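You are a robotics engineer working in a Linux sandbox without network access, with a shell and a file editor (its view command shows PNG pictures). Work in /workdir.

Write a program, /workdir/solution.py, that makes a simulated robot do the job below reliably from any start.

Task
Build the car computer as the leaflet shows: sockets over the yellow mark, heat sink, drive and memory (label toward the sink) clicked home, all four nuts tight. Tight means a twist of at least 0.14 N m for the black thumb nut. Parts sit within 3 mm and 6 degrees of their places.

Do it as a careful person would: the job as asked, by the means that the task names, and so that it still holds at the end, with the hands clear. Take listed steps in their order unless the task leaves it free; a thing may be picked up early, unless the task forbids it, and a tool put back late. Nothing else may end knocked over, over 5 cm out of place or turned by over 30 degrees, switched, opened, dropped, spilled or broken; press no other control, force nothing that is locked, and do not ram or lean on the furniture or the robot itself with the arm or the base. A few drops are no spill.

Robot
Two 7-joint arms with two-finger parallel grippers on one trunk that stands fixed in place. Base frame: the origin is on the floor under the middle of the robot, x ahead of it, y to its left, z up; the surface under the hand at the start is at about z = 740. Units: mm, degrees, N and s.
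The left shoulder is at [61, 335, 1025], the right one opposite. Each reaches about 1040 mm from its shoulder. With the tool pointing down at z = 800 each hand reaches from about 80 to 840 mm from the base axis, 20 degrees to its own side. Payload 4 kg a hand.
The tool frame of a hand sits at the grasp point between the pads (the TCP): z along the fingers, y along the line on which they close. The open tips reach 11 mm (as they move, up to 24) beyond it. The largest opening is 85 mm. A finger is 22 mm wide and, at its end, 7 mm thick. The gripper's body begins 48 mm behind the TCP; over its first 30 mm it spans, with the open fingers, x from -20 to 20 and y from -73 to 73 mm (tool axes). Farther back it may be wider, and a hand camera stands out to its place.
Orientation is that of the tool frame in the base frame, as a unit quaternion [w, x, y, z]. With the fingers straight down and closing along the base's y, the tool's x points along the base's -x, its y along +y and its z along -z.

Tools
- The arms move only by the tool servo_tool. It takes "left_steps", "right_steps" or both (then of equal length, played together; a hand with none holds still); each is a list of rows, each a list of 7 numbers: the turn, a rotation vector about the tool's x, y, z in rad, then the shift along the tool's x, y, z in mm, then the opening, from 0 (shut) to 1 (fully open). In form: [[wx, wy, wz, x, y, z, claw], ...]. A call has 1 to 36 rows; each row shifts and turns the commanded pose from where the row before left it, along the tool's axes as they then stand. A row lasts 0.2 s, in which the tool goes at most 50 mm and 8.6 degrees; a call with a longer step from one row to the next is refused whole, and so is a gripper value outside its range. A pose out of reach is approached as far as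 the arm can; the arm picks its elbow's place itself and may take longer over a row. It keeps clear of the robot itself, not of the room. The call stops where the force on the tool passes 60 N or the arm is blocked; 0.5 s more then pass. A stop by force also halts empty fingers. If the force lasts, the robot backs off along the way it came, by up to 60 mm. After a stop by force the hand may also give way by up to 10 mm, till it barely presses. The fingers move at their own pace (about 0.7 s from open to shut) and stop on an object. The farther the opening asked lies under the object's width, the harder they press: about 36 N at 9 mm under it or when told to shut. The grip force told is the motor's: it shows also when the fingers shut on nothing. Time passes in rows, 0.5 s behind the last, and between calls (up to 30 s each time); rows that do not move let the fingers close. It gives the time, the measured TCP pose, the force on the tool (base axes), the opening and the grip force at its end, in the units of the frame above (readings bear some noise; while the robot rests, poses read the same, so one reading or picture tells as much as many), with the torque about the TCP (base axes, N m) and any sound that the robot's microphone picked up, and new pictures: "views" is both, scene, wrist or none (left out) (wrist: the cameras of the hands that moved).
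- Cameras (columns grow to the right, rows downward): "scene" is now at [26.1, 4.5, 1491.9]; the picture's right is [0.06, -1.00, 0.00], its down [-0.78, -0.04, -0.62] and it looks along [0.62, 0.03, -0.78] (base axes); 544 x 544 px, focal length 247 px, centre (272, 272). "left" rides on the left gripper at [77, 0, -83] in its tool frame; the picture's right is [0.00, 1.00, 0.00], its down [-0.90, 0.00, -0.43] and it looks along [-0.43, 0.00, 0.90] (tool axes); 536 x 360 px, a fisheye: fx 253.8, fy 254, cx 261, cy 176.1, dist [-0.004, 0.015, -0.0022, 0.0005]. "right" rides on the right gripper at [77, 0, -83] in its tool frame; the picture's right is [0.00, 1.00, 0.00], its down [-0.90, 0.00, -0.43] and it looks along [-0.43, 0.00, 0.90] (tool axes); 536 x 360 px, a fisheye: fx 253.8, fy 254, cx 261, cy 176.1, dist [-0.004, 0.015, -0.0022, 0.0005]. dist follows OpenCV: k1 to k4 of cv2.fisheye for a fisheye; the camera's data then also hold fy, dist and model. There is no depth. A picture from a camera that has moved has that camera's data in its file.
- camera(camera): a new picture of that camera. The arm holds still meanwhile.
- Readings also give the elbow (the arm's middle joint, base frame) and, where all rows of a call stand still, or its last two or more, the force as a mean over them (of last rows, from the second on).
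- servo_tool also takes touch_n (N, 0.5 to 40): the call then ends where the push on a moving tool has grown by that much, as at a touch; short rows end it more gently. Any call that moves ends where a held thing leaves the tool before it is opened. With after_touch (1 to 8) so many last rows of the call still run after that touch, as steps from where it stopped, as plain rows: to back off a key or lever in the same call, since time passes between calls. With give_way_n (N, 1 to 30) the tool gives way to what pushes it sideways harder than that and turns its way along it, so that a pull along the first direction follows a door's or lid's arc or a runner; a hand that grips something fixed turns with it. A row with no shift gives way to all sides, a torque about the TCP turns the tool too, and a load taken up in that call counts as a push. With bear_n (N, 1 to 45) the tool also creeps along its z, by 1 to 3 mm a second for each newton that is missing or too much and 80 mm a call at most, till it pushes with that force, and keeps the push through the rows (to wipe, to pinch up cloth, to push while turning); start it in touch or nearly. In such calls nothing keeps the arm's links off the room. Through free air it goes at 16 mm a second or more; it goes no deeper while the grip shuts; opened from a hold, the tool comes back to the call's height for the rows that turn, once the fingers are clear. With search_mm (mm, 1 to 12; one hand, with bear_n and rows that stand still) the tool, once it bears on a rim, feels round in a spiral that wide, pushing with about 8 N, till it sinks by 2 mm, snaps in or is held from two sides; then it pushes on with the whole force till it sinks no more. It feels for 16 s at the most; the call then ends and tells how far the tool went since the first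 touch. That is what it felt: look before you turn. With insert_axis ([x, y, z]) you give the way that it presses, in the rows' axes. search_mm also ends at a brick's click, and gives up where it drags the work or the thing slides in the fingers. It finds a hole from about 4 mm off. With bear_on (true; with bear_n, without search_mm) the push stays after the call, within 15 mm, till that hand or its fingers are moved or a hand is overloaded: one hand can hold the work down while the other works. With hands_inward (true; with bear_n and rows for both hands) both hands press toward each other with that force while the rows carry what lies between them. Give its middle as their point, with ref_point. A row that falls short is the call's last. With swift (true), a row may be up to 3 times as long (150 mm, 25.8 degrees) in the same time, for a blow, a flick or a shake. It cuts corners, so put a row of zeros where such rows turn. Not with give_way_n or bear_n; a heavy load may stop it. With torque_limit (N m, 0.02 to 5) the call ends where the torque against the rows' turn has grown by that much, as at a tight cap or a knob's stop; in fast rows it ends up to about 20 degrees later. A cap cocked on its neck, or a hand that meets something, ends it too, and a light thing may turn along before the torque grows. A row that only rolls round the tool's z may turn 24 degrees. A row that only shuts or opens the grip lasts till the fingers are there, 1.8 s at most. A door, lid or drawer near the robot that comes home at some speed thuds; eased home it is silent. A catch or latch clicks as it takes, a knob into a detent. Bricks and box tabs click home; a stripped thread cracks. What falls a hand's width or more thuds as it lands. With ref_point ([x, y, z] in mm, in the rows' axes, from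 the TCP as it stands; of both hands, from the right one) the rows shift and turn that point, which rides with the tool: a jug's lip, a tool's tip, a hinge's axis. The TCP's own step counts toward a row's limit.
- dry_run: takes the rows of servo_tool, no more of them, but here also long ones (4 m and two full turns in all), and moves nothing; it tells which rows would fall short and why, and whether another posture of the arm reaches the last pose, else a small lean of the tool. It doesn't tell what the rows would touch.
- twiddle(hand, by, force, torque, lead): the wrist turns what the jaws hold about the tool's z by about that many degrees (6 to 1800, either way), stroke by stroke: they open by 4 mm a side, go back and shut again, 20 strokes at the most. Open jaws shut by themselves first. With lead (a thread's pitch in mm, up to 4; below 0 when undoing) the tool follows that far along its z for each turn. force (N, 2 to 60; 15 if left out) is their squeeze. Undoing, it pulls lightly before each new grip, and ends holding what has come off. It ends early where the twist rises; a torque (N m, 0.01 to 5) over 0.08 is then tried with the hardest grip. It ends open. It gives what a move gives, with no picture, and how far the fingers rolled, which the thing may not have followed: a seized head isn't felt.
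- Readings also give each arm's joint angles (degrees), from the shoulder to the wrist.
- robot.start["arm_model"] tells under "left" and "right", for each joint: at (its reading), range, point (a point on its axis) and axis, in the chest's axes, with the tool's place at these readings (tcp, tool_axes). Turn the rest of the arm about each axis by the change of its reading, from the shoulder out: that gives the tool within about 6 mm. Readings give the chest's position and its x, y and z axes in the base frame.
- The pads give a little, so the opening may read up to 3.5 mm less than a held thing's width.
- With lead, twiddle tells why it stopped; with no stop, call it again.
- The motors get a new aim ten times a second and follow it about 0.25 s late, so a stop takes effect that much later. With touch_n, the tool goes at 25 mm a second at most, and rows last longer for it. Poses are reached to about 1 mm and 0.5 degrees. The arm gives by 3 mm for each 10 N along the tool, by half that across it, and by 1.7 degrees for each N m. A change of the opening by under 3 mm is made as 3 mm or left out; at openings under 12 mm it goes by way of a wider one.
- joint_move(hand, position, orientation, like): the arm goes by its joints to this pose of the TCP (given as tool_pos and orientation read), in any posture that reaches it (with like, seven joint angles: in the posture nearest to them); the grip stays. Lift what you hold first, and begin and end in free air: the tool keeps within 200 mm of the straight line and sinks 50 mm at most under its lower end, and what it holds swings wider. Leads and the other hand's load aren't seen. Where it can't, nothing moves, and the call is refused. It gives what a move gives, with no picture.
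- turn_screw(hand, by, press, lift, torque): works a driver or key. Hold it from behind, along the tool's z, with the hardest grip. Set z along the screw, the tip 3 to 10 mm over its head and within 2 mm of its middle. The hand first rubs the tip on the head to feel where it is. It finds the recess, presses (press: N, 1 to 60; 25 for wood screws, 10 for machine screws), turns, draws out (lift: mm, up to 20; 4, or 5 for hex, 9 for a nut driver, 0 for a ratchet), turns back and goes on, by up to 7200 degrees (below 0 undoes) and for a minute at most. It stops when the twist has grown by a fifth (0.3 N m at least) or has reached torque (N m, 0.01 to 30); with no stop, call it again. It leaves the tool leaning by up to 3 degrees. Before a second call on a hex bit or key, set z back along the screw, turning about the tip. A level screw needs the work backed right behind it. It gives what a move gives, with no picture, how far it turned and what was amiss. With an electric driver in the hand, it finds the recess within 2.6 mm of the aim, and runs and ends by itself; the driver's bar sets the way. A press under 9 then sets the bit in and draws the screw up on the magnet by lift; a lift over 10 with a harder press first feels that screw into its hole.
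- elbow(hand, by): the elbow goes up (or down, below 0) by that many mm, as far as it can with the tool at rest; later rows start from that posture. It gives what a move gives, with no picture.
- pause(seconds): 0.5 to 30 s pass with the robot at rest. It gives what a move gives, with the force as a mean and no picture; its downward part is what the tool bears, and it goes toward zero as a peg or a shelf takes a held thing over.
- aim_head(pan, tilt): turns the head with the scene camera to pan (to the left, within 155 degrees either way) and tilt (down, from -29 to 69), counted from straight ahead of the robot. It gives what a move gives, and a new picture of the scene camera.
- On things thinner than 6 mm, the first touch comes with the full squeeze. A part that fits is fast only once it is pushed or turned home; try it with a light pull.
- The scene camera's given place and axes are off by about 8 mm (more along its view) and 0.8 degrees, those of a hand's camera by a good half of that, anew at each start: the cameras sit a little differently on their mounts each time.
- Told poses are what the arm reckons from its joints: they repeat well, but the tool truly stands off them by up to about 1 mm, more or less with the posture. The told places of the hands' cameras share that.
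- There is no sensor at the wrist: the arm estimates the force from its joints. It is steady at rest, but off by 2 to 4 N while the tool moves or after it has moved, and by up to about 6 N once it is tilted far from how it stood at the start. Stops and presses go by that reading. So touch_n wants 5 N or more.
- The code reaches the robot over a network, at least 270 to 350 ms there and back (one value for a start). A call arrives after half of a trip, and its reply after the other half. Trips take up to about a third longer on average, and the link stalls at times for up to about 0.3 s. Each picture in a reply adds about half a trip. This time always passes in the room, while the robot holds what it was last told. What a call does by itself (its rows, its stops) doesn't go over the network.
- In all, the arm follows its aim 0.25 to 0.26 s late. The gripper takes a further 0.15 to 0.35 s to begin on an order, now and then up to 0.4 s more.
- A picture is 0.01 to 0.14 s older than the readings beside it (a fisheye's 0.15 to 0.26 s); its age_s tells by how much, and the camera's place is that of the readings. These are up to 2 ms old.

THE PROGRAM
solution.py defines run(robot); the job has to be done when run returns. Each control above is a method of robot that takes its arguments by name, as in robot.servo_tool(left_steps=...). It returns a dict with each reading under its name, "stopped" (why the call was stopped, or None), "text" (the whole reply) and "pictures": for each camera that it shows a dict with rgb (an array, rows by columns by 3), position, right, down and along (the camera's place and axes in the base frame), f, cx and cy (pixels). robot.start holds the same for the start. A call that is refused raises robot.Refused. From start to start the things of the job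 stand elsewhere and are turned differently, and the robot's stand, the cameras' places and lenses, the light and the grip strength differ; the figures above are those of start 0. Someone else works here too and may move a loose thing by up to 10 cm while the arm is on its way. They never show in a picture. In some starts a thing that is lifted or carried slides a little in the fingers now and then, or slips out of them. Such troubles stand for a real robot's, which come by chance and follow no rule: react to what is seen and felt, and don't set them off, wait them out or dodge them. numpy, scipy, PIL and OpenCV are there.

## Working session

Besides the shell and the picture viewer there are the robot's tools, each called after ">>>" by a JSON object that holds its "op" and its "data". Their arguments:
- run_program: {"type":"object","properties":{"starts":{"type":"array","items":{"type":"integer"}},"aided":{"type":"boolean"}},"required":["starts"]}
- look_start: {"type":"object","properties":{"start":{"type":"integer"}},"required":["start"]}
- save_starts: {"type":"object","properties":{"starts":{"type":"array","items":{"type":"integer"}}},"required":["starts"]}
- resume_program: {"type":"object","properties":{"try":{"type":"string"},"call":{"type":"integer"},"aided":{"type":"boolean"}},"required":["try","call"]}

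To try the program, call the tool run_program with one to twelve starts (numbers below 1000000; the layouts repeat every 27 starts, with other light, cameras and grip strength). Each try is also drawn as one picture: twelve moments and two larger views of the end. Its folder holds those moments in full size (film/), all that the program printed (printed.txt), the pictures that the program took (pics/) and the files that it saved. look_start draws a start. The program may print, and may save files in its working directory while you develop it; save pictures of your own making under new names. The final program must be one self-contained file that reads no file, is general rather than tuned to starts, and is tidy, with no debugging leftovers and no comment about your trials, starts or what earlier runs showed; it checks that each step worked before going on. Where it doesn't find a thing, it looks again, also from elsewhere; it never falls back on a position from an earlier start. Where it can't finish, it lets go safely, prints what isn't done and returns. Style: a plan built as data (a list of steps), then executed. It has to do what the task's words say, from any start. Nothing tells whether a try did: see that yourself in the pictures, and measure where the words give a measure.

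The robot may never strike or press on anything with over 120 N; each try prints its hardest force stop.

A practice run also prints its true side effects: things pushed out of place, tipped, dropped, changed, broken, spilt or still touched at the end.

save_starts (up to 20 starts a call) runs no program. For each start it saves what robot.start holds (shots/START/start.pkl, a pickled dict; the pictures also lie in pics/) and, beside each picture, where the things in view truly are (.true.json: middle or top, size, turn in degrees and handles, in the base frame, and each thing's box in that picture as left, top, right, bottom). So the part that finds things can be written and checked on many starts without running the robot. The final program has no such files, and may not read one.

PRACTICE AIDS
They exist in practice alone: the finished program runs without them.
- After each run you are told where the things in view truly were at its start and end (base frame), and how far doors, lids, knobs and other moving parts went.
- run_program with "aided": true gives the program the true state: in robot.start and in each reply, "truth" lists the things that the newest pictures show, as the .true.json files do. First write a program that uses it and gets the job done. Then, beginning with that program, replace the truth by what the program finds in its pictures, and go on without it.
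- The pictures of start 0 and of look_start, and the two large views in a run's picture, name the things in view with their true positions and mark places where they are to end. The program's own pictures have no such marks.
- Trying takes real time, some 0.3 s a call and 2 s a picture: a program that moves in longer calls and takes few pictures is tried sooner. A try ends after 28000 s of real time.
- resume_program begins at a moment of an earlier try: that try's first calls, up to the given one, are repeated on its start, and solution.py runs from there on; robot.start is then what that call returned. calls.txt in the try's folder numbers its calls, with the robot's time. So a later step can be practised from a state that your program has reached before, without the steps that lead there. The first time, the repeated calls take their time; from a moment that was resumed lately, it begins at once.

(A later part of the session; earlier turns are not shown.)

>>> {"op": "run_program", "data": {"starts": [0,16,11,7,24,12,1,23], "aided": true}}

```text
start 0: the program ran to its end; ended at 781 s after 435 calls; force stops 0; side effects: none; picture: runs/019_start0/film.png
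truly, at the start (base frame, mm): computer base plate middle [638.0, 22.0, 789.0], turned -90.0 degrees; main board middle [722.0, 222.0, 771.0], turned -90.0 degrees; top plate with fan middle [723.0, -178.0, 771.0], turned -90.0 degrees; brass spacer middle [546.0, -3.0, 774.0], turned -9.0 degrees; brass spacer middle [478.0, -151.0, 762.0], turned 70.0 degrees; brass spacer middle [505.0, -139.0, 762.0], turned 175.0 degrees; brass spacer middle [625.0, -260.0, 774.0], turned 30.0 degrees; blue heat sink middle [606.0, 346.0, 753.0], turned -87.0 degrees; blue memory card middle [618.0, 267.0, 768.0], turned -90.0 degrees; red flash drive middle [558.0, 267.0, 771.0], turned -90.0 degrees; black thumb nut middle [505.0, -37.0, 747.0], turned 61.0 degrees; black thumb nut middle [523.0, -185.0, 759.0], turned -51.0 degrees; black thumb nut middle [575.0, -252.0, 759.0], turned 32.0 degrees; black thumb nut middle [527.0, -272.0, 759.0], turned 21.0 degrees; grey work board middle [658.0, 22.0, 753.0], turned -90.0 degrees
truly, at the end (base frame, mm): computer base plate middle [638.0, 22.0, 789.0], turned -90.0 degrees; main board middle [638.0, 22.0, 777.0], turned -90.0 degrees; top plate with fan middle [723.0, -178.0, 771.0], turned -90.0 degrees; brass spacer middle [546.0, -3.0, 774.0], turned -9.0 degrees; brass spacer middle [478.0, -151.0, 762.0], turned 70.0 degrees; brass spacer middle [505.0, -139.0, 762.0], turned 175.0 degrees; brass spacer middle [625.0, -260.0, 774.0], turned 30.0 degrees; blue heat sink middle [639.0, 38.0, 785.0], turned 0.0 degrees; blue memory card middle [618.0, 267.0, 768.0], turned -90.0 degrees; red flash drive middle [661.0, 115.0, 759.0], turned -138.0 degrees; black thumb nut middle [505.0, -37.0, 747.0], turned 61.0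 degrees; black thumb nut middle [523.0, -185.0, 759.0], turned -51.0 degrees; black thumb nut middle [575.0, -252.0, 759.0], turned 32.0 degrees; black thumb nut middle [527.0, -272.0, 759.0], turned 21.0 degrees; green work shorts middle [632.0, 481.0, 773.0], its own corners (two of the hem, then the upper outer ends) [[622.0, 435.0, 741.0], [751.0, 444.0, 741.0], [750.0, 549.0, 745.0], [602.0, 574.0, 742.0]], the middle of its top edge [708.0, 501.0, 741.0], 18% lying open
drive: dropped on purpose
drive: no loose flash drive is to be seen
drive: no loose flash drive is to be seen
drive: no loose flash drive is to be seen
drive: no loose flash drive is to be seen
drive: no loose flash drive is to be seen
Not done: drive, memory

start 16: the program ran to its end; ended at 2832 s after 1287 calls; force stops 0; side effects: none; picture: runs/019_start16/film.png
truly, at the start (base frame, mm): computer base plate middle [596.0, 12.0, 789.0], turned -90.0 degrees; main board middle [679.0, 212.0, 771.0], turned -90.0 degrees; top plate with fan middle [682.0, -188.0, 771.0], turned -90.0 degrees; brass spacer middle [449.0, -42.0, 762.0], turned -31.0 degrees; brass spacer middle [540.0, -151.0, 774.0], turned 28.0 degrees; brass spacer middle [488.0, -54.0, 774.0], turned -93.0 degrees; brass spacer middle [552.0, -113.0, 774.0], turned 164.0 degrees; blue heat sink middle [421.0, 227.0, 753.0], turned 121.0 degrees; blue memory card middle [574.0, 257.0, 768.0], turned -90.0 degrees; red flash drive middle [514.0, 256.0, 771.0], turned -90.0 degrees; black thumb nut middle [569.0, -210.0, 759.0], turned 91.0 degrees; black thumb nut middle [448.0, -187.0, 747.0], turned 45.0 degrees; black thumb nut middle [517.0, -208.0, 759.0], turned -90.0 degrees; black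 thumb nut middle [447.0, -298.0, 747.0], turned 15.0 degrees; grey work board middle [616.0, 12.0, 753.0], turned -90.0 degrees; green work shorts middle [582.0, 481.0, 773.0], its own corners (two of the hem, then the upper outer ends) [[572.0, 435.0, 741.0], [701.0, 444.0, 741.0], [700.0, 548.0, 745.0], [552.0, 574.0, 742.0]], the middle of its top edge [658.0, 501.0, 741.0], 18% lying open
truly, at the end (base frame, mm): computer base plate middle [595.0, 12.0, 789.0], turned -90.0 degrees; main board middle [596.0, 12.0, 777.0], turned -90.0 degrees; top plate with fan middle [682.0, -188.0, 771.0], turned -90.0 degrees; brass spacer middle [449.0, -42.0, 762.0], turned -31.0 degrees; brass spacer middle [540.0, -151.0, 774.0], turned 28.0 degrees; brass spacer middle [488.0, -54.0, 774.0], turned -93.0 degrees; brass spacer middle [551.0, -113.0, 774.0], turned 164.0 degrees; blue heat sink middle [596.0, 28.0, 785.0], turned -90.0 degrees; blue memory card middle [604.0, 114.0, 757.0], turned -80.0 degrees; red flash drive middle [596.0, -21.0, 789.0], turned 90.0 degrees; black thumb nut middle [569.0, -211.0, 759.0], turned 91.0 degrees; black thumb nut middle [448.0, -187.0, 747.0], turned 45.0 degrees; black thumb nut middle [517.0, -208.0, 759.0], turned -90.0 degrees; black thumb nut middle [447.0, -298.0, 747.0], turned 15.0 degrees; green work shorts middle [582.0, 481.0, 773.0], its own corners (two of the hem, then the upper outer ends) [[572.0, 435.0, 741.0], [701.0, 444.0, 741.0], [700.0, 548.0, 745.0], [552.0, 574.0, 742.0]], the middle of its top edge [658.0, 501.0, 741.0], 18% lying open
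heat sink: dropped on purpose
memory: dropped on purpose
memory: the memory card could not be taken
memory: the fingers cannot get at the memory card
memory: the fingers cannot get at the memory card
memory: the memory card could not be taken
memory: the memory card could not be taken
Not done: memory

start 11: the program ran to its end; ended at 790 s after 404 calls; force stops 0; side effects: none; picture: runs/019_start11/film.png
truly, at the start (base frame, mm): computer base plate middle [638.0, -28.0, 789.0], turned -90.0 degrees; main board middle [722.0, 172.0, 771.0], turned -90.0 degrees; top plate with fan middle [723.0, -228.0, 771.0], turned -90.0 degrees; brass spacer middle [549.0, -28.0, 774.0], turned 18.0 degrees; brass spacer middle [625.0, -303.0, 774.0], turned -97.0 degrees; brass spacer middle [482.0, -233.0, 762.0], turned -34.0 degrees; brass spacer middle [491.0, -145.0, 762.0], turned -170.0 degrees; blue heat sink middle [472.0, 204.0, 753.0], turned 139.0 degrees; blue memory card middle [618.0, 217.0, 768.0], turned -90.0 degrees; red flash drive middle [558.0, 217.0, 771.0], turned -90.0 degrees; black thumb nut middle [482.0, -104.0, 747.0], turned -29.0 degrees; black thumb nut middle [538.0, -113.0, 759.0], turned -132.0 degrees; black thumb nut middle [536.0, -253.0, 759.0], turned 159.0 degrees; black thumb nut middle [519.0, -346.0, 747.0], turned 2.0 degrees; green work shorts middle [632.0, 431.0, 773.0], its own corners (two of the hem, then the upper outer ends) [[622.0, 385.0, 741.0], [751.0, 394.0, 741.0], [750.0, 499.0, 745.0], [602.0, 524.0, 742.0]], the middle of its top edge [708.0, 451.0, 741.0], 18% lying open; grey work board middle [658.0, -28.0, 753.0], turned -90.0 degrees
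truly, at the end (base frame, mm): computer base plate middle [640.0, 2.0, 789.0], turned -90.0 degrees; main board middle [639.0, 1.0, 777.0], turned -90.0 degrees; top plate with fan middle [723.0, -228.0, 771.0], turned -90.0 degrees; brass spacer middle [549.0, -28.0, 774.0], turned 18.0 degrees; brass spacer middle [625.0, -303.0, 774.0], turned -97.0 degrees; brass spacer middle [482.0, -233.0, 762.0], turned -34.0 degrees; brass spacer middle [491.0, -145.0, 762.0], turned -170.0 degrees; blue heat sink middle [640.0, 17.0, 785.0], turned 180.0 degrees; blue memory card middle [618.0, 217.0, 768.0], turned -90.0 degrees; red flash drive middle [638.0, -202.0, 762.0], turned 5.0 degrees; black thumb nut middle [482.0, -104.0, 747.0], turned -29.0 degrees; black thumb nut middle [538.0, -113.0, 759.0], turned -132.0 degrees; black thumb nut middle [536.0, -253.0, 759.0], turned 159.0 degrees; black thumb nut middle [519.0, -346.0, 747.0], turned 2.0 degrees; green work shorts middle [632.0, 431.0, 773.0], its own corners (two of the hem, then the upper outer ends) [[622.0, 385.0, 741.0], [751.0, 394.0, 741.0], [750.0, 499.0, 745.0], [602.0, 524.0, 742.0]], the middle of its top edge [708.0, 451.0, 741.0], 18% lying open
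drive: dropped on purpose
drive: no loose flash drive is to be seen
drive: the fingers cannot get at the flash drive
drive: the fingers cannot get at the flash drive
drive: the fingers cannot get at the flash drive
drive: the fingers cannot get at the flash drive
Not done: drive, memory

start 7: the program ran to its end; ended at 1022 s after 468 calls; force stops 0; side effects: none; picture: runs/019_start7/film.png
truly, at the start (base frame, mm): computer base plate middle [588.0, 22.0, 789.0], turned -90.0 degrees; main board middle [672.0, 222.0, 771.0], turned -90.0 degrees; top plate with fan middle [673.0, -178.0, 771.0], turned -90.0 degrees; brass spacer middle [424.0, -41.0, 762.0], turned 156.0 degrees; brass spacer middle [565.0, -294.0, 762.0], turned -180.0 degrees; brass spacer middle [442.0, -159.0, 762.0], turned -49.0 degrees; brass spacer middle [414.0, -69.0, 762.0], turned -66.0 degrees; blue heat sink middle [426.0, 186.0, 753.0], turned 130.0 degrees; blue memory card middle [568.0, 267.0, 768.0], turned -90.0 degrees; red flash drive middle [508.0, 267.0, 771.0], turned -90.0 degrees; black thumb nut middle [451.0, -108.0, 747.0], turned -170.0 degrees; black thumb nut middle [440.0, -6.0, 747.0], turned -93.0 degrees; black thumb nut middle [454.0, -240.0, 747.0], turned 107.0 degrees; black thumb nut middle [543.0, -246.0, 759.0], turned -113.0 degrees; grey work board middle [608.0, 22.0, 753.0], turned -90.0 degrees; green work shorts middle [582.0, 481.0, 773.0], its own corners (two of the hem, then the upper outer ends) [[572.0, 435.0, 741.0], [701.0, 444.0, 741.0], [700.0, 548.0, 745.0], [552.0, 574.0, 742.0]], the middle of its top edge [658.0, 501.0, 741.0], 18% lying open
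truly, at the end (base frame, mm): computer base plate middle [589.0, 22.0, 789.0], turned -90.0 degrees; main board middle [589.0, 23.0, 777.0], turned -90.0 degrees; top plate with fan middle [673.0, -178.0, 771.0], turned -90.0 degrees; brass spacer middle [424.0, -41.0, 762.0], turned 156.0 degrees; brass spacer middle [565.0, -294.0, 762.0], turned -180.0 degrees; brass spacer middle [442.0, -159.0, 762.0], turned -49.0 degrees; brass spacer middle [414.0, -69.0, 762.0], turned -66.0 degrees; blue heat sink middle [589.0, 39.0, 785.0], turned -90.0 degrees; blue memory card middle [665.0, 9.0, 758.0], turned -87.0 degrees; red flash drive middle [589.0, -10.0, 789.0], turned -90.0 degrees; black thumb nut middle [451.0, -108.0, 747.0], turned -170.0 degrees; black thumb nut middle [440.0, -6.0, 747.0], turned -93.0 degrees; black thumb nut middle [454.0, -240.0, 747.0], turned 107.0 degrees; black thumb nut middle [543.0, -246.0, 759.0], turned -113.0 degrees; green work shorts middle [582.0, 481.0, 773.0], its own corners (two of the hem, then the upper outer ends) [[572.0, 435.0, 741.0], [701.0, 444.0, 741.0], [700.0, 548.0, 745.0], [552.0, 574.0, 742.0]], the middle of its top edge [658.0, 501.0, 741.0], 18% lying open
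heat sink: dropped on purpose
memory: dropped on purpose
memory: the fingers cannot get at the memory card
memory: the fingers cannot get at the memory card
memory: the fingers cannot get at the memory card
memory: the fingers cannot get at the memory card
memory: the fingers cannot get at the memory card
Not done: memory

start 24: the program ran to its end; ended at 783 s after 431 calls; force stops 0; side effects: none; picture: runs/019_start24/film.png
truly, at the start (base frame, mm): computer base plate middle [588.0, 22.0, 789.0], turned -90.0 degrees; main board middle [672.0, 222.0, 771.0], turned -90.0 degrees; top plate with fan middle [673.0, -178.0, 771.0], turned -90.0 degrees; brass spacer middle [428.0, 3.0, 762.0], turned 96.0 degrees; brass spacer middle [558.0, -122.0, 774.0], turned -114.0 degrees; brass spacer middle [559.0, -152.0, 774.0], turned -119.0 degrees; brass spacer middle [462.0, -175.0, 762.0], turned -114.0 degrees; blue heat sink middle [428.0, 257.0, 753.0], turned -45.0 degrees; blue memory card middle [568.0, 267.0, 768.0], turned -90.0 degrees; red flash drive middle [508.0, 267.0, 771.0], turned -90.0 degrees; black thumb nut middle [575.0, -275.0, 759.0], turned 79.0 degrees; black thumb nut middle [471.0, 13.0, 759.0], turned -167.0 degrees; black thumb nut middle [519.0, -290.0, 747.0], turned 163.0 degrees; black thumb nut middle [447.0, -290.0, 747.0], turned 14.0 degrees; grey work board middle [608.0, 22.0, 753.0], turned -90.0 degrees
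truly, at the end (base frame, mm): computer base plate middle [588.0, 22.0, 789.0], turned -90.0 degrees; main board middle [588.0, 22.0, 777.0], turned -90.0 degrees; top plate with fan middle [673.0, -178.0, 771.0], turned -90.0 degrees; brass spacer middle [428.0, 3.0, 762.0], turned 96.0 degrees; brass spacer middle [558.0, -122.0, 774.0], turned -114.0 degrees; brass spacer middle [559.0, -152.0, 774.0], turned -119.0 degrees; brass spacer middle [462.0, -175.0, 762.0], turned -114.0 degrees; blue heat sink middle [589.0, 38.0, 785.0], turned 0.0 degrees; blue memory card middle [568.0, 267.0, 768.0], turned -90.0 degrees; red flash drive middle [567.0, 121.0, 759.0], turned -147.0 degrees; black thumb nut middle [575.0, -275.0, 759.0], turned 79.0 degrees; black thumb nut middle [471.0, 13.0, 759.0], turned -167.0 degrees; black thumb nut middle [519.0, -290.0, 747.0], turned 163.0 degrees; black thumb nut middle [447.0, -290.0, 747.0], turned 14.0 degrees; green work shorts middle [582.0, 481.0, 773.0], its own corners (two of the hem, then the upper outer ends) [[572.0, 435.0, 741.0], [701.0, 444.0, 741.0], [700.0, 548.0, 745.0], [552.0, 574.0, 742.0]], the middle of its top edge [658.0, 501.0, 741.0], 18% lying open
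drive: dropped on purpose
drive: no loose flash drive is to be seen
drive: no loose flash drive is to be seen
drive: no loose flash drive is to be seen
drive: no loose flash drive is to be seen
drive: no loose flash drive is to be seen
Not done: drive, memory

start 12: the program ran to its end; ended at 844 s after 451 calls; force stops 0; side effects: none; picture: runs/019_start12/film.png
truly, at the start (base frame, mm): computer base plate middle [638.0, 22.0, 789.0], turned -90.0 degrees; main board middle [722.0, 222.0, 771.0], turned -90.0 degrees; top plate with fan middle [723.0, -178.0, 771.0], turned -90.0 degrees; brass spacer middle [605.0, -130.0, 774.0], turned -136.0 degrees; brass spacer middle [530.0, -58.0, 774.0], turned 28.0 degrees; brass spacer middle [498.0, -136.0, 762.0], turned 170.0 degrees; brass spacer middle [640.0, -305.0, 762.0], turned 80.0 degrees; blue heat sink middle [575.0, 142.0, 765.0], turned -24.0 degrees; blue memory card middle [618.0, 267.0, 768.0], turned -90.0 degrees; red flash drive middle [558.0, 267.0, 771.0], turned -90.0 degrees; black thumb nut middle [497.0, -58.0, 747.0], turned -174.0 degrees; black thumb nut middle [493.0, 11.0, 747.0], turned -56.0 degrees; black thumb nut middle [570.0, -302.0, 747.0], turned -31.0 degrees; black thumb nut middle [523.0, -254.0, 759.0], turned 123.0 degrees; grey work board middle [658.0, 22.0, 753.0], turned -90.0 degrees
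truly, at the end (base frame, mm): computer base plate middle [638.0, 22.0, 789.0], turned -90.0 degrees; main board middle [638.0, 22.0, 777.0], turned -90.0 degrees; top plate with fan middle [723.0, -178.0, 771.0], turned -90.0 degrees; brass spacer middle [605.0, -130.0, 774.0], turned -136.0 degrees; brass spacer middle [530.0, -58.0, 774.0], turned 28.0 degrees; brass spacer middle [498.0, -136.0, 762.0], turned 170.0 degrees; brass spacer middle [640.0, -305.0, 762.0], turned 80.0 degrees; blue heat sink middle [639.0, 38.0, 785.0], turned 0.0 degrees; blue memory card middle [618.0, 267.0, 768.0], turned -90.0 degrees; red flash drive middle [536.0, 167.0, 756.0], turned 41.0 degrees; black thumb nut middle [497.0, -58.0, 747.0], turned -174.0 degrees; black thumb nut middle [493.0, 11.0, 747.0], turned -56.0 degrees; black thumb nut middle [570.0, -302.0, 747.0], turned -31.0 degrees; black thumb nut middle [523.0, -254.0, 759.0], turned 123.0 degrees; green work shorts middle [632.0, 481.0, 773.0], its own corners (two of the hem, then the upper outer ends) [[622.0, 435.0, 741.0], [751.0, 444.0, 741.0], [750.0, 549.0, 745.0], [602.0, 574.0, 742.0]], the middle of its top edge [708.0, 501.0, 741.0], 18% lying open
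drive: dropped on purpose
drive: no loose flash drive is to be seen
drive: no loose flash drive is to be seen
drive: no loose flash drive is to be seen
drive: no loose flash drive is to be seen
drive: no loose flash drive is to be seen
Not done: drive, memory

start 1: the program ran to its end; ended at 970 s after 532 calls; force stops 0; side effects: none; picture: runs/019_start1/film.png
truly, at the start (base frame, mm): computer base plate middle [678.0, -69.0, 789.0], turned 28.0 degrees; main board middle [791.0, 138.0, 771.0], turned -90.0 degrees; top plate with fan middle [790.0, -262.0, 771.0], turned -90.0 degrees; brass spacer middle [530.0, -161.0, 762.0], turned -26.0 degrees; brass spacer middle [660.0, -394.0, 762.0], turned -157.0 degrees; brass spacer middle [517.0, -268.0, 762.0], turned 159.0 degrees; brass spacer middle [700.0, -392.0, 762.0], turned 10.0 degrees; blue heat sink middle [627.0, 126.0, 765.0], turned 154.0 degrees; blue memory card middle [686.0, 183.0, 768.0], turned -90.0 degrees; red flash drive middle [626.0, 183.0, 771.0], turned -90.0 degrees; black thumb nut middle [544.0, -261.0, 747.0], turned -89.0 degrees; black thumb nut middle [544.0, -216.0, 747.0], turned 103.0 degrees; black thumb nut middle [617.0, -430.0, 747.0], turned -104.0 degrees; black thumb nut middle [586.0, -352.0, 759.0], turned 138.0 degrees
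truly, at the end (base frame, mm): computer base plate middle [654.0, 3.0, 789.0], turned -83.0 degrees; main board middle [655.0, 2.0, 777.0], turned -83.0 degrees; top plate with fan middle [790.0, -262.0, 771.0], turned -90.0 degrees; brass spacer middle [530.0, -161.0, 762.0], turned -26.0 degrees; brass spacer middle [660.0, -394.0, 762.0], turned -157.0 degrees; brass spacer middle [517.0, -268.0, 762.0], turned 159.0 degrees; brass spacer middle [700.0, -392.0, 762.0], turned 10.0 degrees; blue heat sink middle [653.0, 18.0, 785.0], turned 97.0 degrees; blue memory card middle [686.0, 183.0, 768.0], turned -90.0 degrees; red flash drive middle [485.0, 151.0, 744.0], turned 1.0 degrees; black thumb nut middle [544.0, -261.0, 747.0], turned -89.0 degrees; black thumb nut middle [544.0, -216.0, 747.0], turned 103.0 degrees; black thumb nut middle [617.0, -430.0, 747.0], turned -104.0 degrees; black thumb nut middle [586.0, -352.0, 759.0], turned 138.0 degrees; green work shorts middle [682.0, 381.0, 773.0], its own corners (two of the hem, then the upper outer ends) [[672.0, 335.0, 741.0], [801.0, 344.0, 741.0], [800.0, 448.0, 745.0], [652.0, 474.0, 742.0]], the middle of its top edge [758.0, 401.0, 741.0], 18% lying open
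drive: dropped on purpose
drive: no loose flash drive is to be seen
drive: no loose flash drive is to be seen
drive: no loose flash drive is to be seen
drive: no loose flash drive is to be seen
drive: no loose flash drive is to be seen
Not done: drive, memory

start 23: the program ran to its end; ended at 2643 s after 1082 calls; force stops 0; side effects: none; picture: runs/019_start23/film.png
truly, at the start (base frame, mm): computer base plate middle [688.0, -78.0, 789.0], turned -90.0 degrees; main board middle [772.0, 122.0, 771.0], turned -90.0 degrees; top plate with fan middle [773.0, -278.0, 771.0], turned -90.0 degrees; brass spacer middle [645.0, -185.0, 774.0], turned 35.0 degrees; brass spacer middle [545.0, -253.0, 762.0], turned -35.0 degrees; brass spacer middle [663.0, -252.0, 774.0], turned 115.0 degrees; brass spacer middle [604.0, -268.0, 774.0], turned 126.0 degrees; blue heat sink middle [670.0, 41.0, 765.0], turned 89.0 degrees; blue memory card middle [668.0, 167.0, 768.0], turned -90.0 degrees; red flash drive middle [608.0, 167.0, 771.0], turned -90.0 degrees; black thumb nut middle [535.0, -109.0, 747.0], turned -13.0 degrees; black thumb nut middle [533.0, -157.0, 747.0], turned -79.0 degrees; black thumb nut middle [583.0, -320.0, 759.0], turned -2.0 degrees; black thumb nut middle [535.0, -416.0, 747.0], turned -180.0 degrees; grey work board middle [708.0, -78.0, 753.0], turned -90.0 degrees; green work shorts middle [682.0, 381.0, 773.0], its own corners (two of the hem, then the upper outer ends) [[672.0, 336.0, 741.0], [801.0, 344.0, 741.0], [800.0, 449.0, 745.0], [652.0, 474.0, 742.0]], the middle of its top edge [758.0, 401.0, 741.0], 18% lying open
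truly, at the end (base frame, mm): computer base plate middle [488.0, 3.0, 777.0], turned -91.0 degrees; main board middle [489.0, 2.0, 765.0], turned -91.0 degrees; top plate with fan middle [773.0, -278.0, 771.0], turned -90.0 degrees; brass spacer middle [645.0, -185.0, 774.0], turned 35.0 degrees; brass spacer middle [545.0, -253.0, 762.0], turned -35.0 degrees; brass spacer middle [663.0, -252.0, 774.0], turned 115.0 degrees; brass spacer middle [604.0, -268.0, 774.0], turned 126.0 degrees; blue heat sink middle [489.0, 18.0, 773.0], turned -1.0 degrees; blue memory card middle [623.0, 85.0, 754.0], turned -109.0 degrees; red flash drive middle [489.0, -31.0, 777.0], turned -91.0 degrees; black thumb nut middle [535.0, -109.0, 747.0], turned -13.0 degrees; black thumb nut middle [533.0, -157.0, 747.0], turned -79.0 degrees; black thumb nut middle [583.0, -320.0, 759.0], turned -2.0 degrees; black thumb nut middle [535.0, -416.0, 747.0], turned -180.0 degrees; green work shorts middle [682.0, 381.0, 773.0], its own corners (two of the hem, then the upper outer ends) [[672.0, 336.0, 741.0], [801.0, 344.0, 741.0], [800.0, 449.0, 745.0], [652.0, 474.0, 742.0]], the middle of its top edge [758.0, 401.0, 741.0], 18% lying open
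heat sink: dropped on purpose
memory: dropped on purpose
memory: the memory card could not be taken
memory: the memory card could not be taken
memory: the memory card could not be taken
memory: the memory card could not be taken
memory: the memory card could not be taken
Not done: memory
```

```bash
cd /workdir; ls; wc -l src/*; ls runs | tail -30; cat dev/drops.py; cat dev/sum.sh
```

```text
__pycache__
dev
pics
runs
shots
solution.py
src
src_014
src_018
start0
tab.py
v
    21 src/00_head.py
    92 src/01_geom.py
   181 src/02_shapes.py
   185 src/03_vision.py
   196 src/04_parts.py
   241 src/05_search.py
   324 src/06_arm.py
   172 src/07_bench.py
   163 src/08_planner.py
   453 src/09_job.py
  2028 total
014_start8
015_start4
016_start0
016_start12
016_start15
016_start20
016_start23
016_start24
016_start5
016_start7
016_start8
017_start15
017_start7
018_start0
018_start1
018_start12
018_start16
018_start20
018_start23
018_start24
018_start3
018_start5
019_start0
019_start1
019_start11
019_start12
019_start16
019_start23
019_start24
019_start7
_DROPS = {
 0: ({'memory card': [(0.1, 0)], 'flash drive': [(0.5, 20)]}, 'memory'),
 16: ({'memory card': [(0.6, 15)], 'heat sink': [(0.5, 40)]}, 'memory'),
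 11: ({'memory card': [(0.5, 0)], 'flash drive': [(0.9, 10)]}, 'memory'),
 7: ({'heat sink': [(0.3, 50)], 'memory card': [(0.85, 10)]}, 'memory'),
 24: ({'flash drive': [(0.4, 30)], 'memory card': [(0.3, 20)]}, 'memory'),
 12: ({'flash drive': [(0.25, 10)], 'memory card': [(0.2, 30)]}, 'memory'),
 1: ({'flash drive': [(0.5, 0)], 'memory card': [(0.97, 0)]}, 'memory'),
 23: ({'heat sink': [(0.5, 55)], 'memory card': [(0.5, 10)]}, 'memory'),
}
_FORCE_DRAG = (12, 24)
#!/bin/bash
# summary of a run's logs
for d in /workdir/runs/$1*; do echo "## $(basename $d)"; grep -E '!!|FAILED|END|find_again| False |elbow|left the tool|blocked|force on' $d/log.txt | cut -c1-${2:-170}; done
```

```bash
cd /workdir; cat src/00_head.py src/01_geom.py src/02_shapes.py
```

```text
"""Builds the car computer: finds the parts with the hand cameras, fits them in the leaflet's order."""
import contextlib
import functools
import itertools
import math
import re
from collections import namedtuple

import cv2
import numpy as np
from scipy.spatial.transform import Rotation


class Trouble(Exception):
    """Something did not go as it should."""


class Blocked(Trouble):
    """A hand could not get to where it was sent."""


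# ---------------------------------------------------------------- geometry

UP = np.array([0.0, 0.0, 1.0])


def unit(v):
    v = np.asarray(v, float)
    return v / np.maximum(np.linalg.norm(v, axis=-1, keepdims=True), 1e-9)


def wrap(angle):
    return (angle + 180.0) % 360.0 - 180.0


def frame(at=(0, 0, 0), turn=None):
    """A 4 x 4 pose from a place and a rotation matrix."""
    pose = np.eye(4)
    pose[:3, 3] = at
    if turn is not None:
        pose[:3, :3] = turn
    return pose


def spin(axis, degrees):
    return cv2.Rodrigues(unit(axis) * math.radians(degrees))[0]


def rotation(vector):
    """The rotation matrix of a rotation vector in degrees."""
    return cv2.Rodrigues(np.radians(np.asarray(vector, float)))[0]


def rotation_vector(turn):
    return Rotation.from_matrix(turn).as_rotvec(degrees=True)


def swing(a, b):
    """The shortest rotation that takes direction a to direction b."""
    a, b = unit(a), unit(b)
    axis = np.cross(a, b)
    if np.linalg.norm(axis) < 1e-9:
        return np.eye(3) if a @ b > 0 else spin(np.cross(a, [0.6, 0.8, 0.0]), 180)
    return spin(axis, angle_between(a, b))


def angle_between(a, b):
    return math.degrees(math.acos(np.clip(unit(a) @ unit(b), -1, 1)))


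def inverse(pose):
    return np.linalg.inv(pose)


def apply(pose, points):
    return np.asarray(points, float) @ pose[:3, :3].T + pose[:3, 3]


def shifted(pose, by):
    return frame(pose[:3, 3] + by, pose[:3, :3])


def raised(pose, height):
    return shifted(pose, height * UP)


def nudged(pose, step):
    """The pose shifted by step[:3] and turned about its origin by step[3:], in its own axes."""
    return pose @ frame(step[:3], rotation(step[3:6]))


def heading(v):
    return math.degrees(math.atan2(v[1], v[0]))


def tilt_of(pose):
    return angle_between(pose[:3, 2], UP)


def flat(x, y, z, yaw):
    return frame((x, y, z), spin(UP, yaw))


def levelled(pose):
    return frame(pose[:3, 3], swing(pose[:3, 2], UP) @ pose[:3, :3])


def gap(a, b):
    """Distance and angle between two poses."""
    return (np.linalg.norm(a[:3, 3] - b[:3, 3]),
            np.linalg.norm(rotation_vector(a[:3, :3].T @ b[:3, :3])))


# ---------------------------------------------------------------- shapes

# How the log of (red, green, blue) changes on stepping onto a thing of each colour.
TINTS = {
    "dark": (-0.33, -0.33, -0.33), "light": (0.33, 0.33, 0.33), "green": (-0.8, 1.0, -0.2),
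    "brass": (0.5, 0.5, -1.0), "red": (1.0, -0.6, -0.4), "blue": (-1.0, 0.0, 0.8),
    "dark blue": (-0.9, -0.1, 0.4), "not blue": (0.1, -0.3, -0.7), "not green": (0.8, -1.0, 0.2),
    "any": (0.0, 0.0, 0.0),
}


def steps_along(length, pitch=2.0):
    count = max(3, min(24, int(length / pitch)))
    return (np.arange(count) + 0.5) / count


class Box:
    """A block between two corners. With no height it is a rectangular mark on a top face."""

    def __init__(self, low, high, tint=None):
        self.low, self.high, self.tint = np.array(low, float), np.array(high, float), tint

    def outline(self, eye):
        """Points, tangents and inward directions of the outline as seen from eye."""
        bounds, middle, found = (self.low, self.high), (self.low + self.high) / 2, []
        faces = (eye < self.low, eye > self.high)
        if self.low[2] == self.high[2] and not faces[1][2]:
            return found
        for k in range(3):
            i, j, length = (k + 1) % 3, (k + 2) % 3, self.high[k] - self.low[k]
            for a, b in ((0, 0), (0, 1), (1, 0), (1, 1)):
                front_i = faces[a][i] and (self.low[2] < self.high[2] or i == 2)
                front_j = faces[b][j] and (self.low[2] < self.high[2] or j == 2)
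                if length < 2.5 or front_i == front_j:
                    continue
                share = steps_along(length)
                points = np.tile(middle, (len(share), 1))
                points[:, i], points[:, j] = bounds[a][i], bounds[b][j]
                points[:, k] = self.low[k] + 0.6 + share * (length - 1.2)
                inward = middle - points
                inward[:, k] = 0
                found.append((points, np.tile(np.eye(3)[k], (len(share), 1)), unit(inward)))
        return found

    def blocks(self, eye, points, margin):
        """Whether the block, grown by margin, lies between eye and each point."""
        ray = points - eye
        ray[np.abs(ray) < 1e-9] = 1e-9
        a, b = (self.low - margin - eye) / ray, (self.high + margin - eye) / ray
        enter, leave = np.minimum(a, b).max(1), np.maximum(a, b).min(1)
        return (enter < leave) & (enter < 1) & (leave > 0) & (self.high[2] > self.low[2])

    def corners(self):
        return np.array([(x, y, z) for x in (self.low[0], self.high[0])
                         for y in (self.low[1], self.high[1]) for z in (self.low[2], self.high[2])])

    def skeleton(self):
        """Points along all edges."""
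        corners = self.corners()
        return np.concatenate([np.linspace(corners[a], corners[a | bit], 2 + int(math.dist(*corners[[a, a | bit]]) / 4))
                               for a in range(8) for bit in (1, 2, 4) if not a & bit])

    def distance(self, points):
        beyond = np.maximum(self.low - points, points - self.high)
        return np.linalg.norm(np.maximum(beyond, 0), axis=1) + np.minimum(beyond.max(1), 0)


class Rod:
    """An upright cylinder. With no height it is a round mark or a hole's rim on a top face."""

    def __init__(self, x, y, radius, z0, z1, tint=None):
        self.middle, self.radius, self.z0, self.z1, self.tint = np.array([x, y], float), radius, z0, z1, tint

    def ring(self, z, count):
        angle = np.arange(count) * 2 * math.pi / count
        outward = np.c_[np.cos(angle), np.sin(angle), np.zeros(count)]
        return np.r_[self.middle, z] + self.radius * outward, outward

    def outline(self, eye):
        found, centre = [], np.r_[self.middle, (self.z0 + self.z1) / 2]
        for z, cap_seen in ((self.z1, eye[2] > self.z1), (self.z0, eye[2] < self.z0)):
            points, outward = self.ring(z, 32 if self.radius > 5 else 20)
            if self.z0 == self.z1:
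                return [(points, np.cross(UP, outward), -outward)] if cap_seen else []
            keep = (((eye - points) * outward).sum(1) > 0) != cap_seen
            found.append((points[keep], np.cross(UP, outward[keep]), unit(centre - points[keep])))
        away = eye[:2] - self.middle
        if np.hypot(*away) > 1.5 * self.radius and self.z1 - self.z0 > 3:
            half = math.acos(self.radius / np.hypot(*away))
            z = self.z0 + steps_along(self.z1 - self.z0) * (self.z1 - self.z0)
            for angle in (math.atan2(away[1], away[0]) + half, math.atan2(away[1], away[0]) - half):
                outward = np.tile([math.cos(angle), math.sin(angle), 0.0], (len(z), 1))
                points = np.c_[np.tile(self.middle, (len(z), 1)), z] + self.radius * outward
                found.append((points, np.tile(UP, (len(z), 1)), -outward))
        return found

    def blocks(self, eye, points, margin):
        ray, start = points - eye, eye[:2] - self.middle
        ray[np.abs(ray) < 1e-9] = 1e-9
        a, b = (ray[:, :2] ** 2).sum(1), ray[:, :2] @ start
        square = b * b - a * (start @ start - (self.radius + margin) ** 2)
        root = np.sqrt(np.maximum(square, 0))
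        low, high = (self.z0 - margin - eye[2]) / ray[:, 2], (self.z1 + margin - eye[2]) / ray[:, 2]
        enter = np.maximum((-b - root) / a, np.minimum(low, high))
        leave = np.minimum((-b + root) / a, np.maximum(low, high))
        return (square > 0) & (enter < leave) & (enter < 1) & (leave > 0) & (self.z1 > self.z0)

    def corners(self):
        return np.r_[self.ring(self.z0, 16)[0], self.ring(self.z1, 16)[0]]

    def skeleton(self):
        count = 2 + int((self.z1 - self.z0) / max(self.radius, 5))
        return np.concatenate([self.ring(z, 16 if self.radius > 3 else 4)[0]
                               for z in np.linspace(self.z0, self.z1, count)])

    def distance(self, points):
        beyond = np.c_[np.hypot(*(points[:, :2] - self.middle).T) - self.radius,
                       np.maximum(self.z0 - points[:, 2], points[:, 2] - self.z1)]
        return np.linalg.norm(np.maximum(beyond, 0), axis=1) + np.minimum(beyond.max(1), 0)


def hidden(solids, pose, eye, points, margin):
    """Which points the solids at this pose hide from the eye (all in the base frame)."""
    back = inverse(pose)
    eye, points = apply(back, eye), apply(back, points)
    blocked = np.zeros(len(points), bool)
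    for solid in solids:
        blocked |= solid.blocks(eye, points, margin)
    return blocked


def corners_of(solids):
    return np.concatenate([solid.corners() for solid in solids])


def tip_reach(opening):
    """How far the finger tips reach beyond the TCP at this opening."""
    return math.sqrt(57.15 ** 2 - (opening / 2 - 5.4) ** 2) - 32.7


def finger_solids(opening):
    """The gripper's body, links and pads in its tool frame."""
    half, tip = opening / 2, tip_reach(opening)
    solids = [Box((-20, -48, -80), (20, 48, -48))]
    for side in (1, -1):
        for width, inner, outer, z0, z1 in ((11, half, half + 7.5, tip - 38, tip),
                                            (8, half + 5, half + 14, tip - 38, tip - 12),
                                            (14, half + 1, half + 32, tip - 58, tip - 36),
                                            (20, min(half, 14), max(half + 31, 62), -80, tip - 52)):
            y0, y1 = sorted((side * inner, side * outer))
            solids.append(Box((-width, y0, z0), (width, y1, z1)))
    return solids


class Body:
    """Solids together with points along their edges, for distances between bodies."""

    def __init__(self, solids):
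        self.solids, self.points = solids, np.concatenate([solid.skeleton() for solid in solids])
        self.corners, self.bounds = corners_of(solids), Box(self.points.min(0), self.points.max(0))

    def distance(self, points):
        return np.min([solid.distance(points) for solid in self.solids], axis=0)

    def nearest(self, points, most):
        """The least distance of the points, or `most` if that is less."""
        points = points[self.bounds.distance(points) < most]
        return min(most, self.distance(points).min()) if len(points) else most

    def apart(self, other, offset, most):
        """The distance to another body whose pose in this one's frame is offset."""
        most = self.nearest(apply(offset, other.points), most)
        return other.nearest(apply(inverse(offset), self.points), most)


@functools.lru_cache(maxsize=None)
def hand_body(opening):
    """The fingers with the wrist and the camera."""
    return Body([*finger_solids(opening), Rod(0, 0, 46, -320, -78), Box((40, -48, -112), (101, 48, -76))])
```

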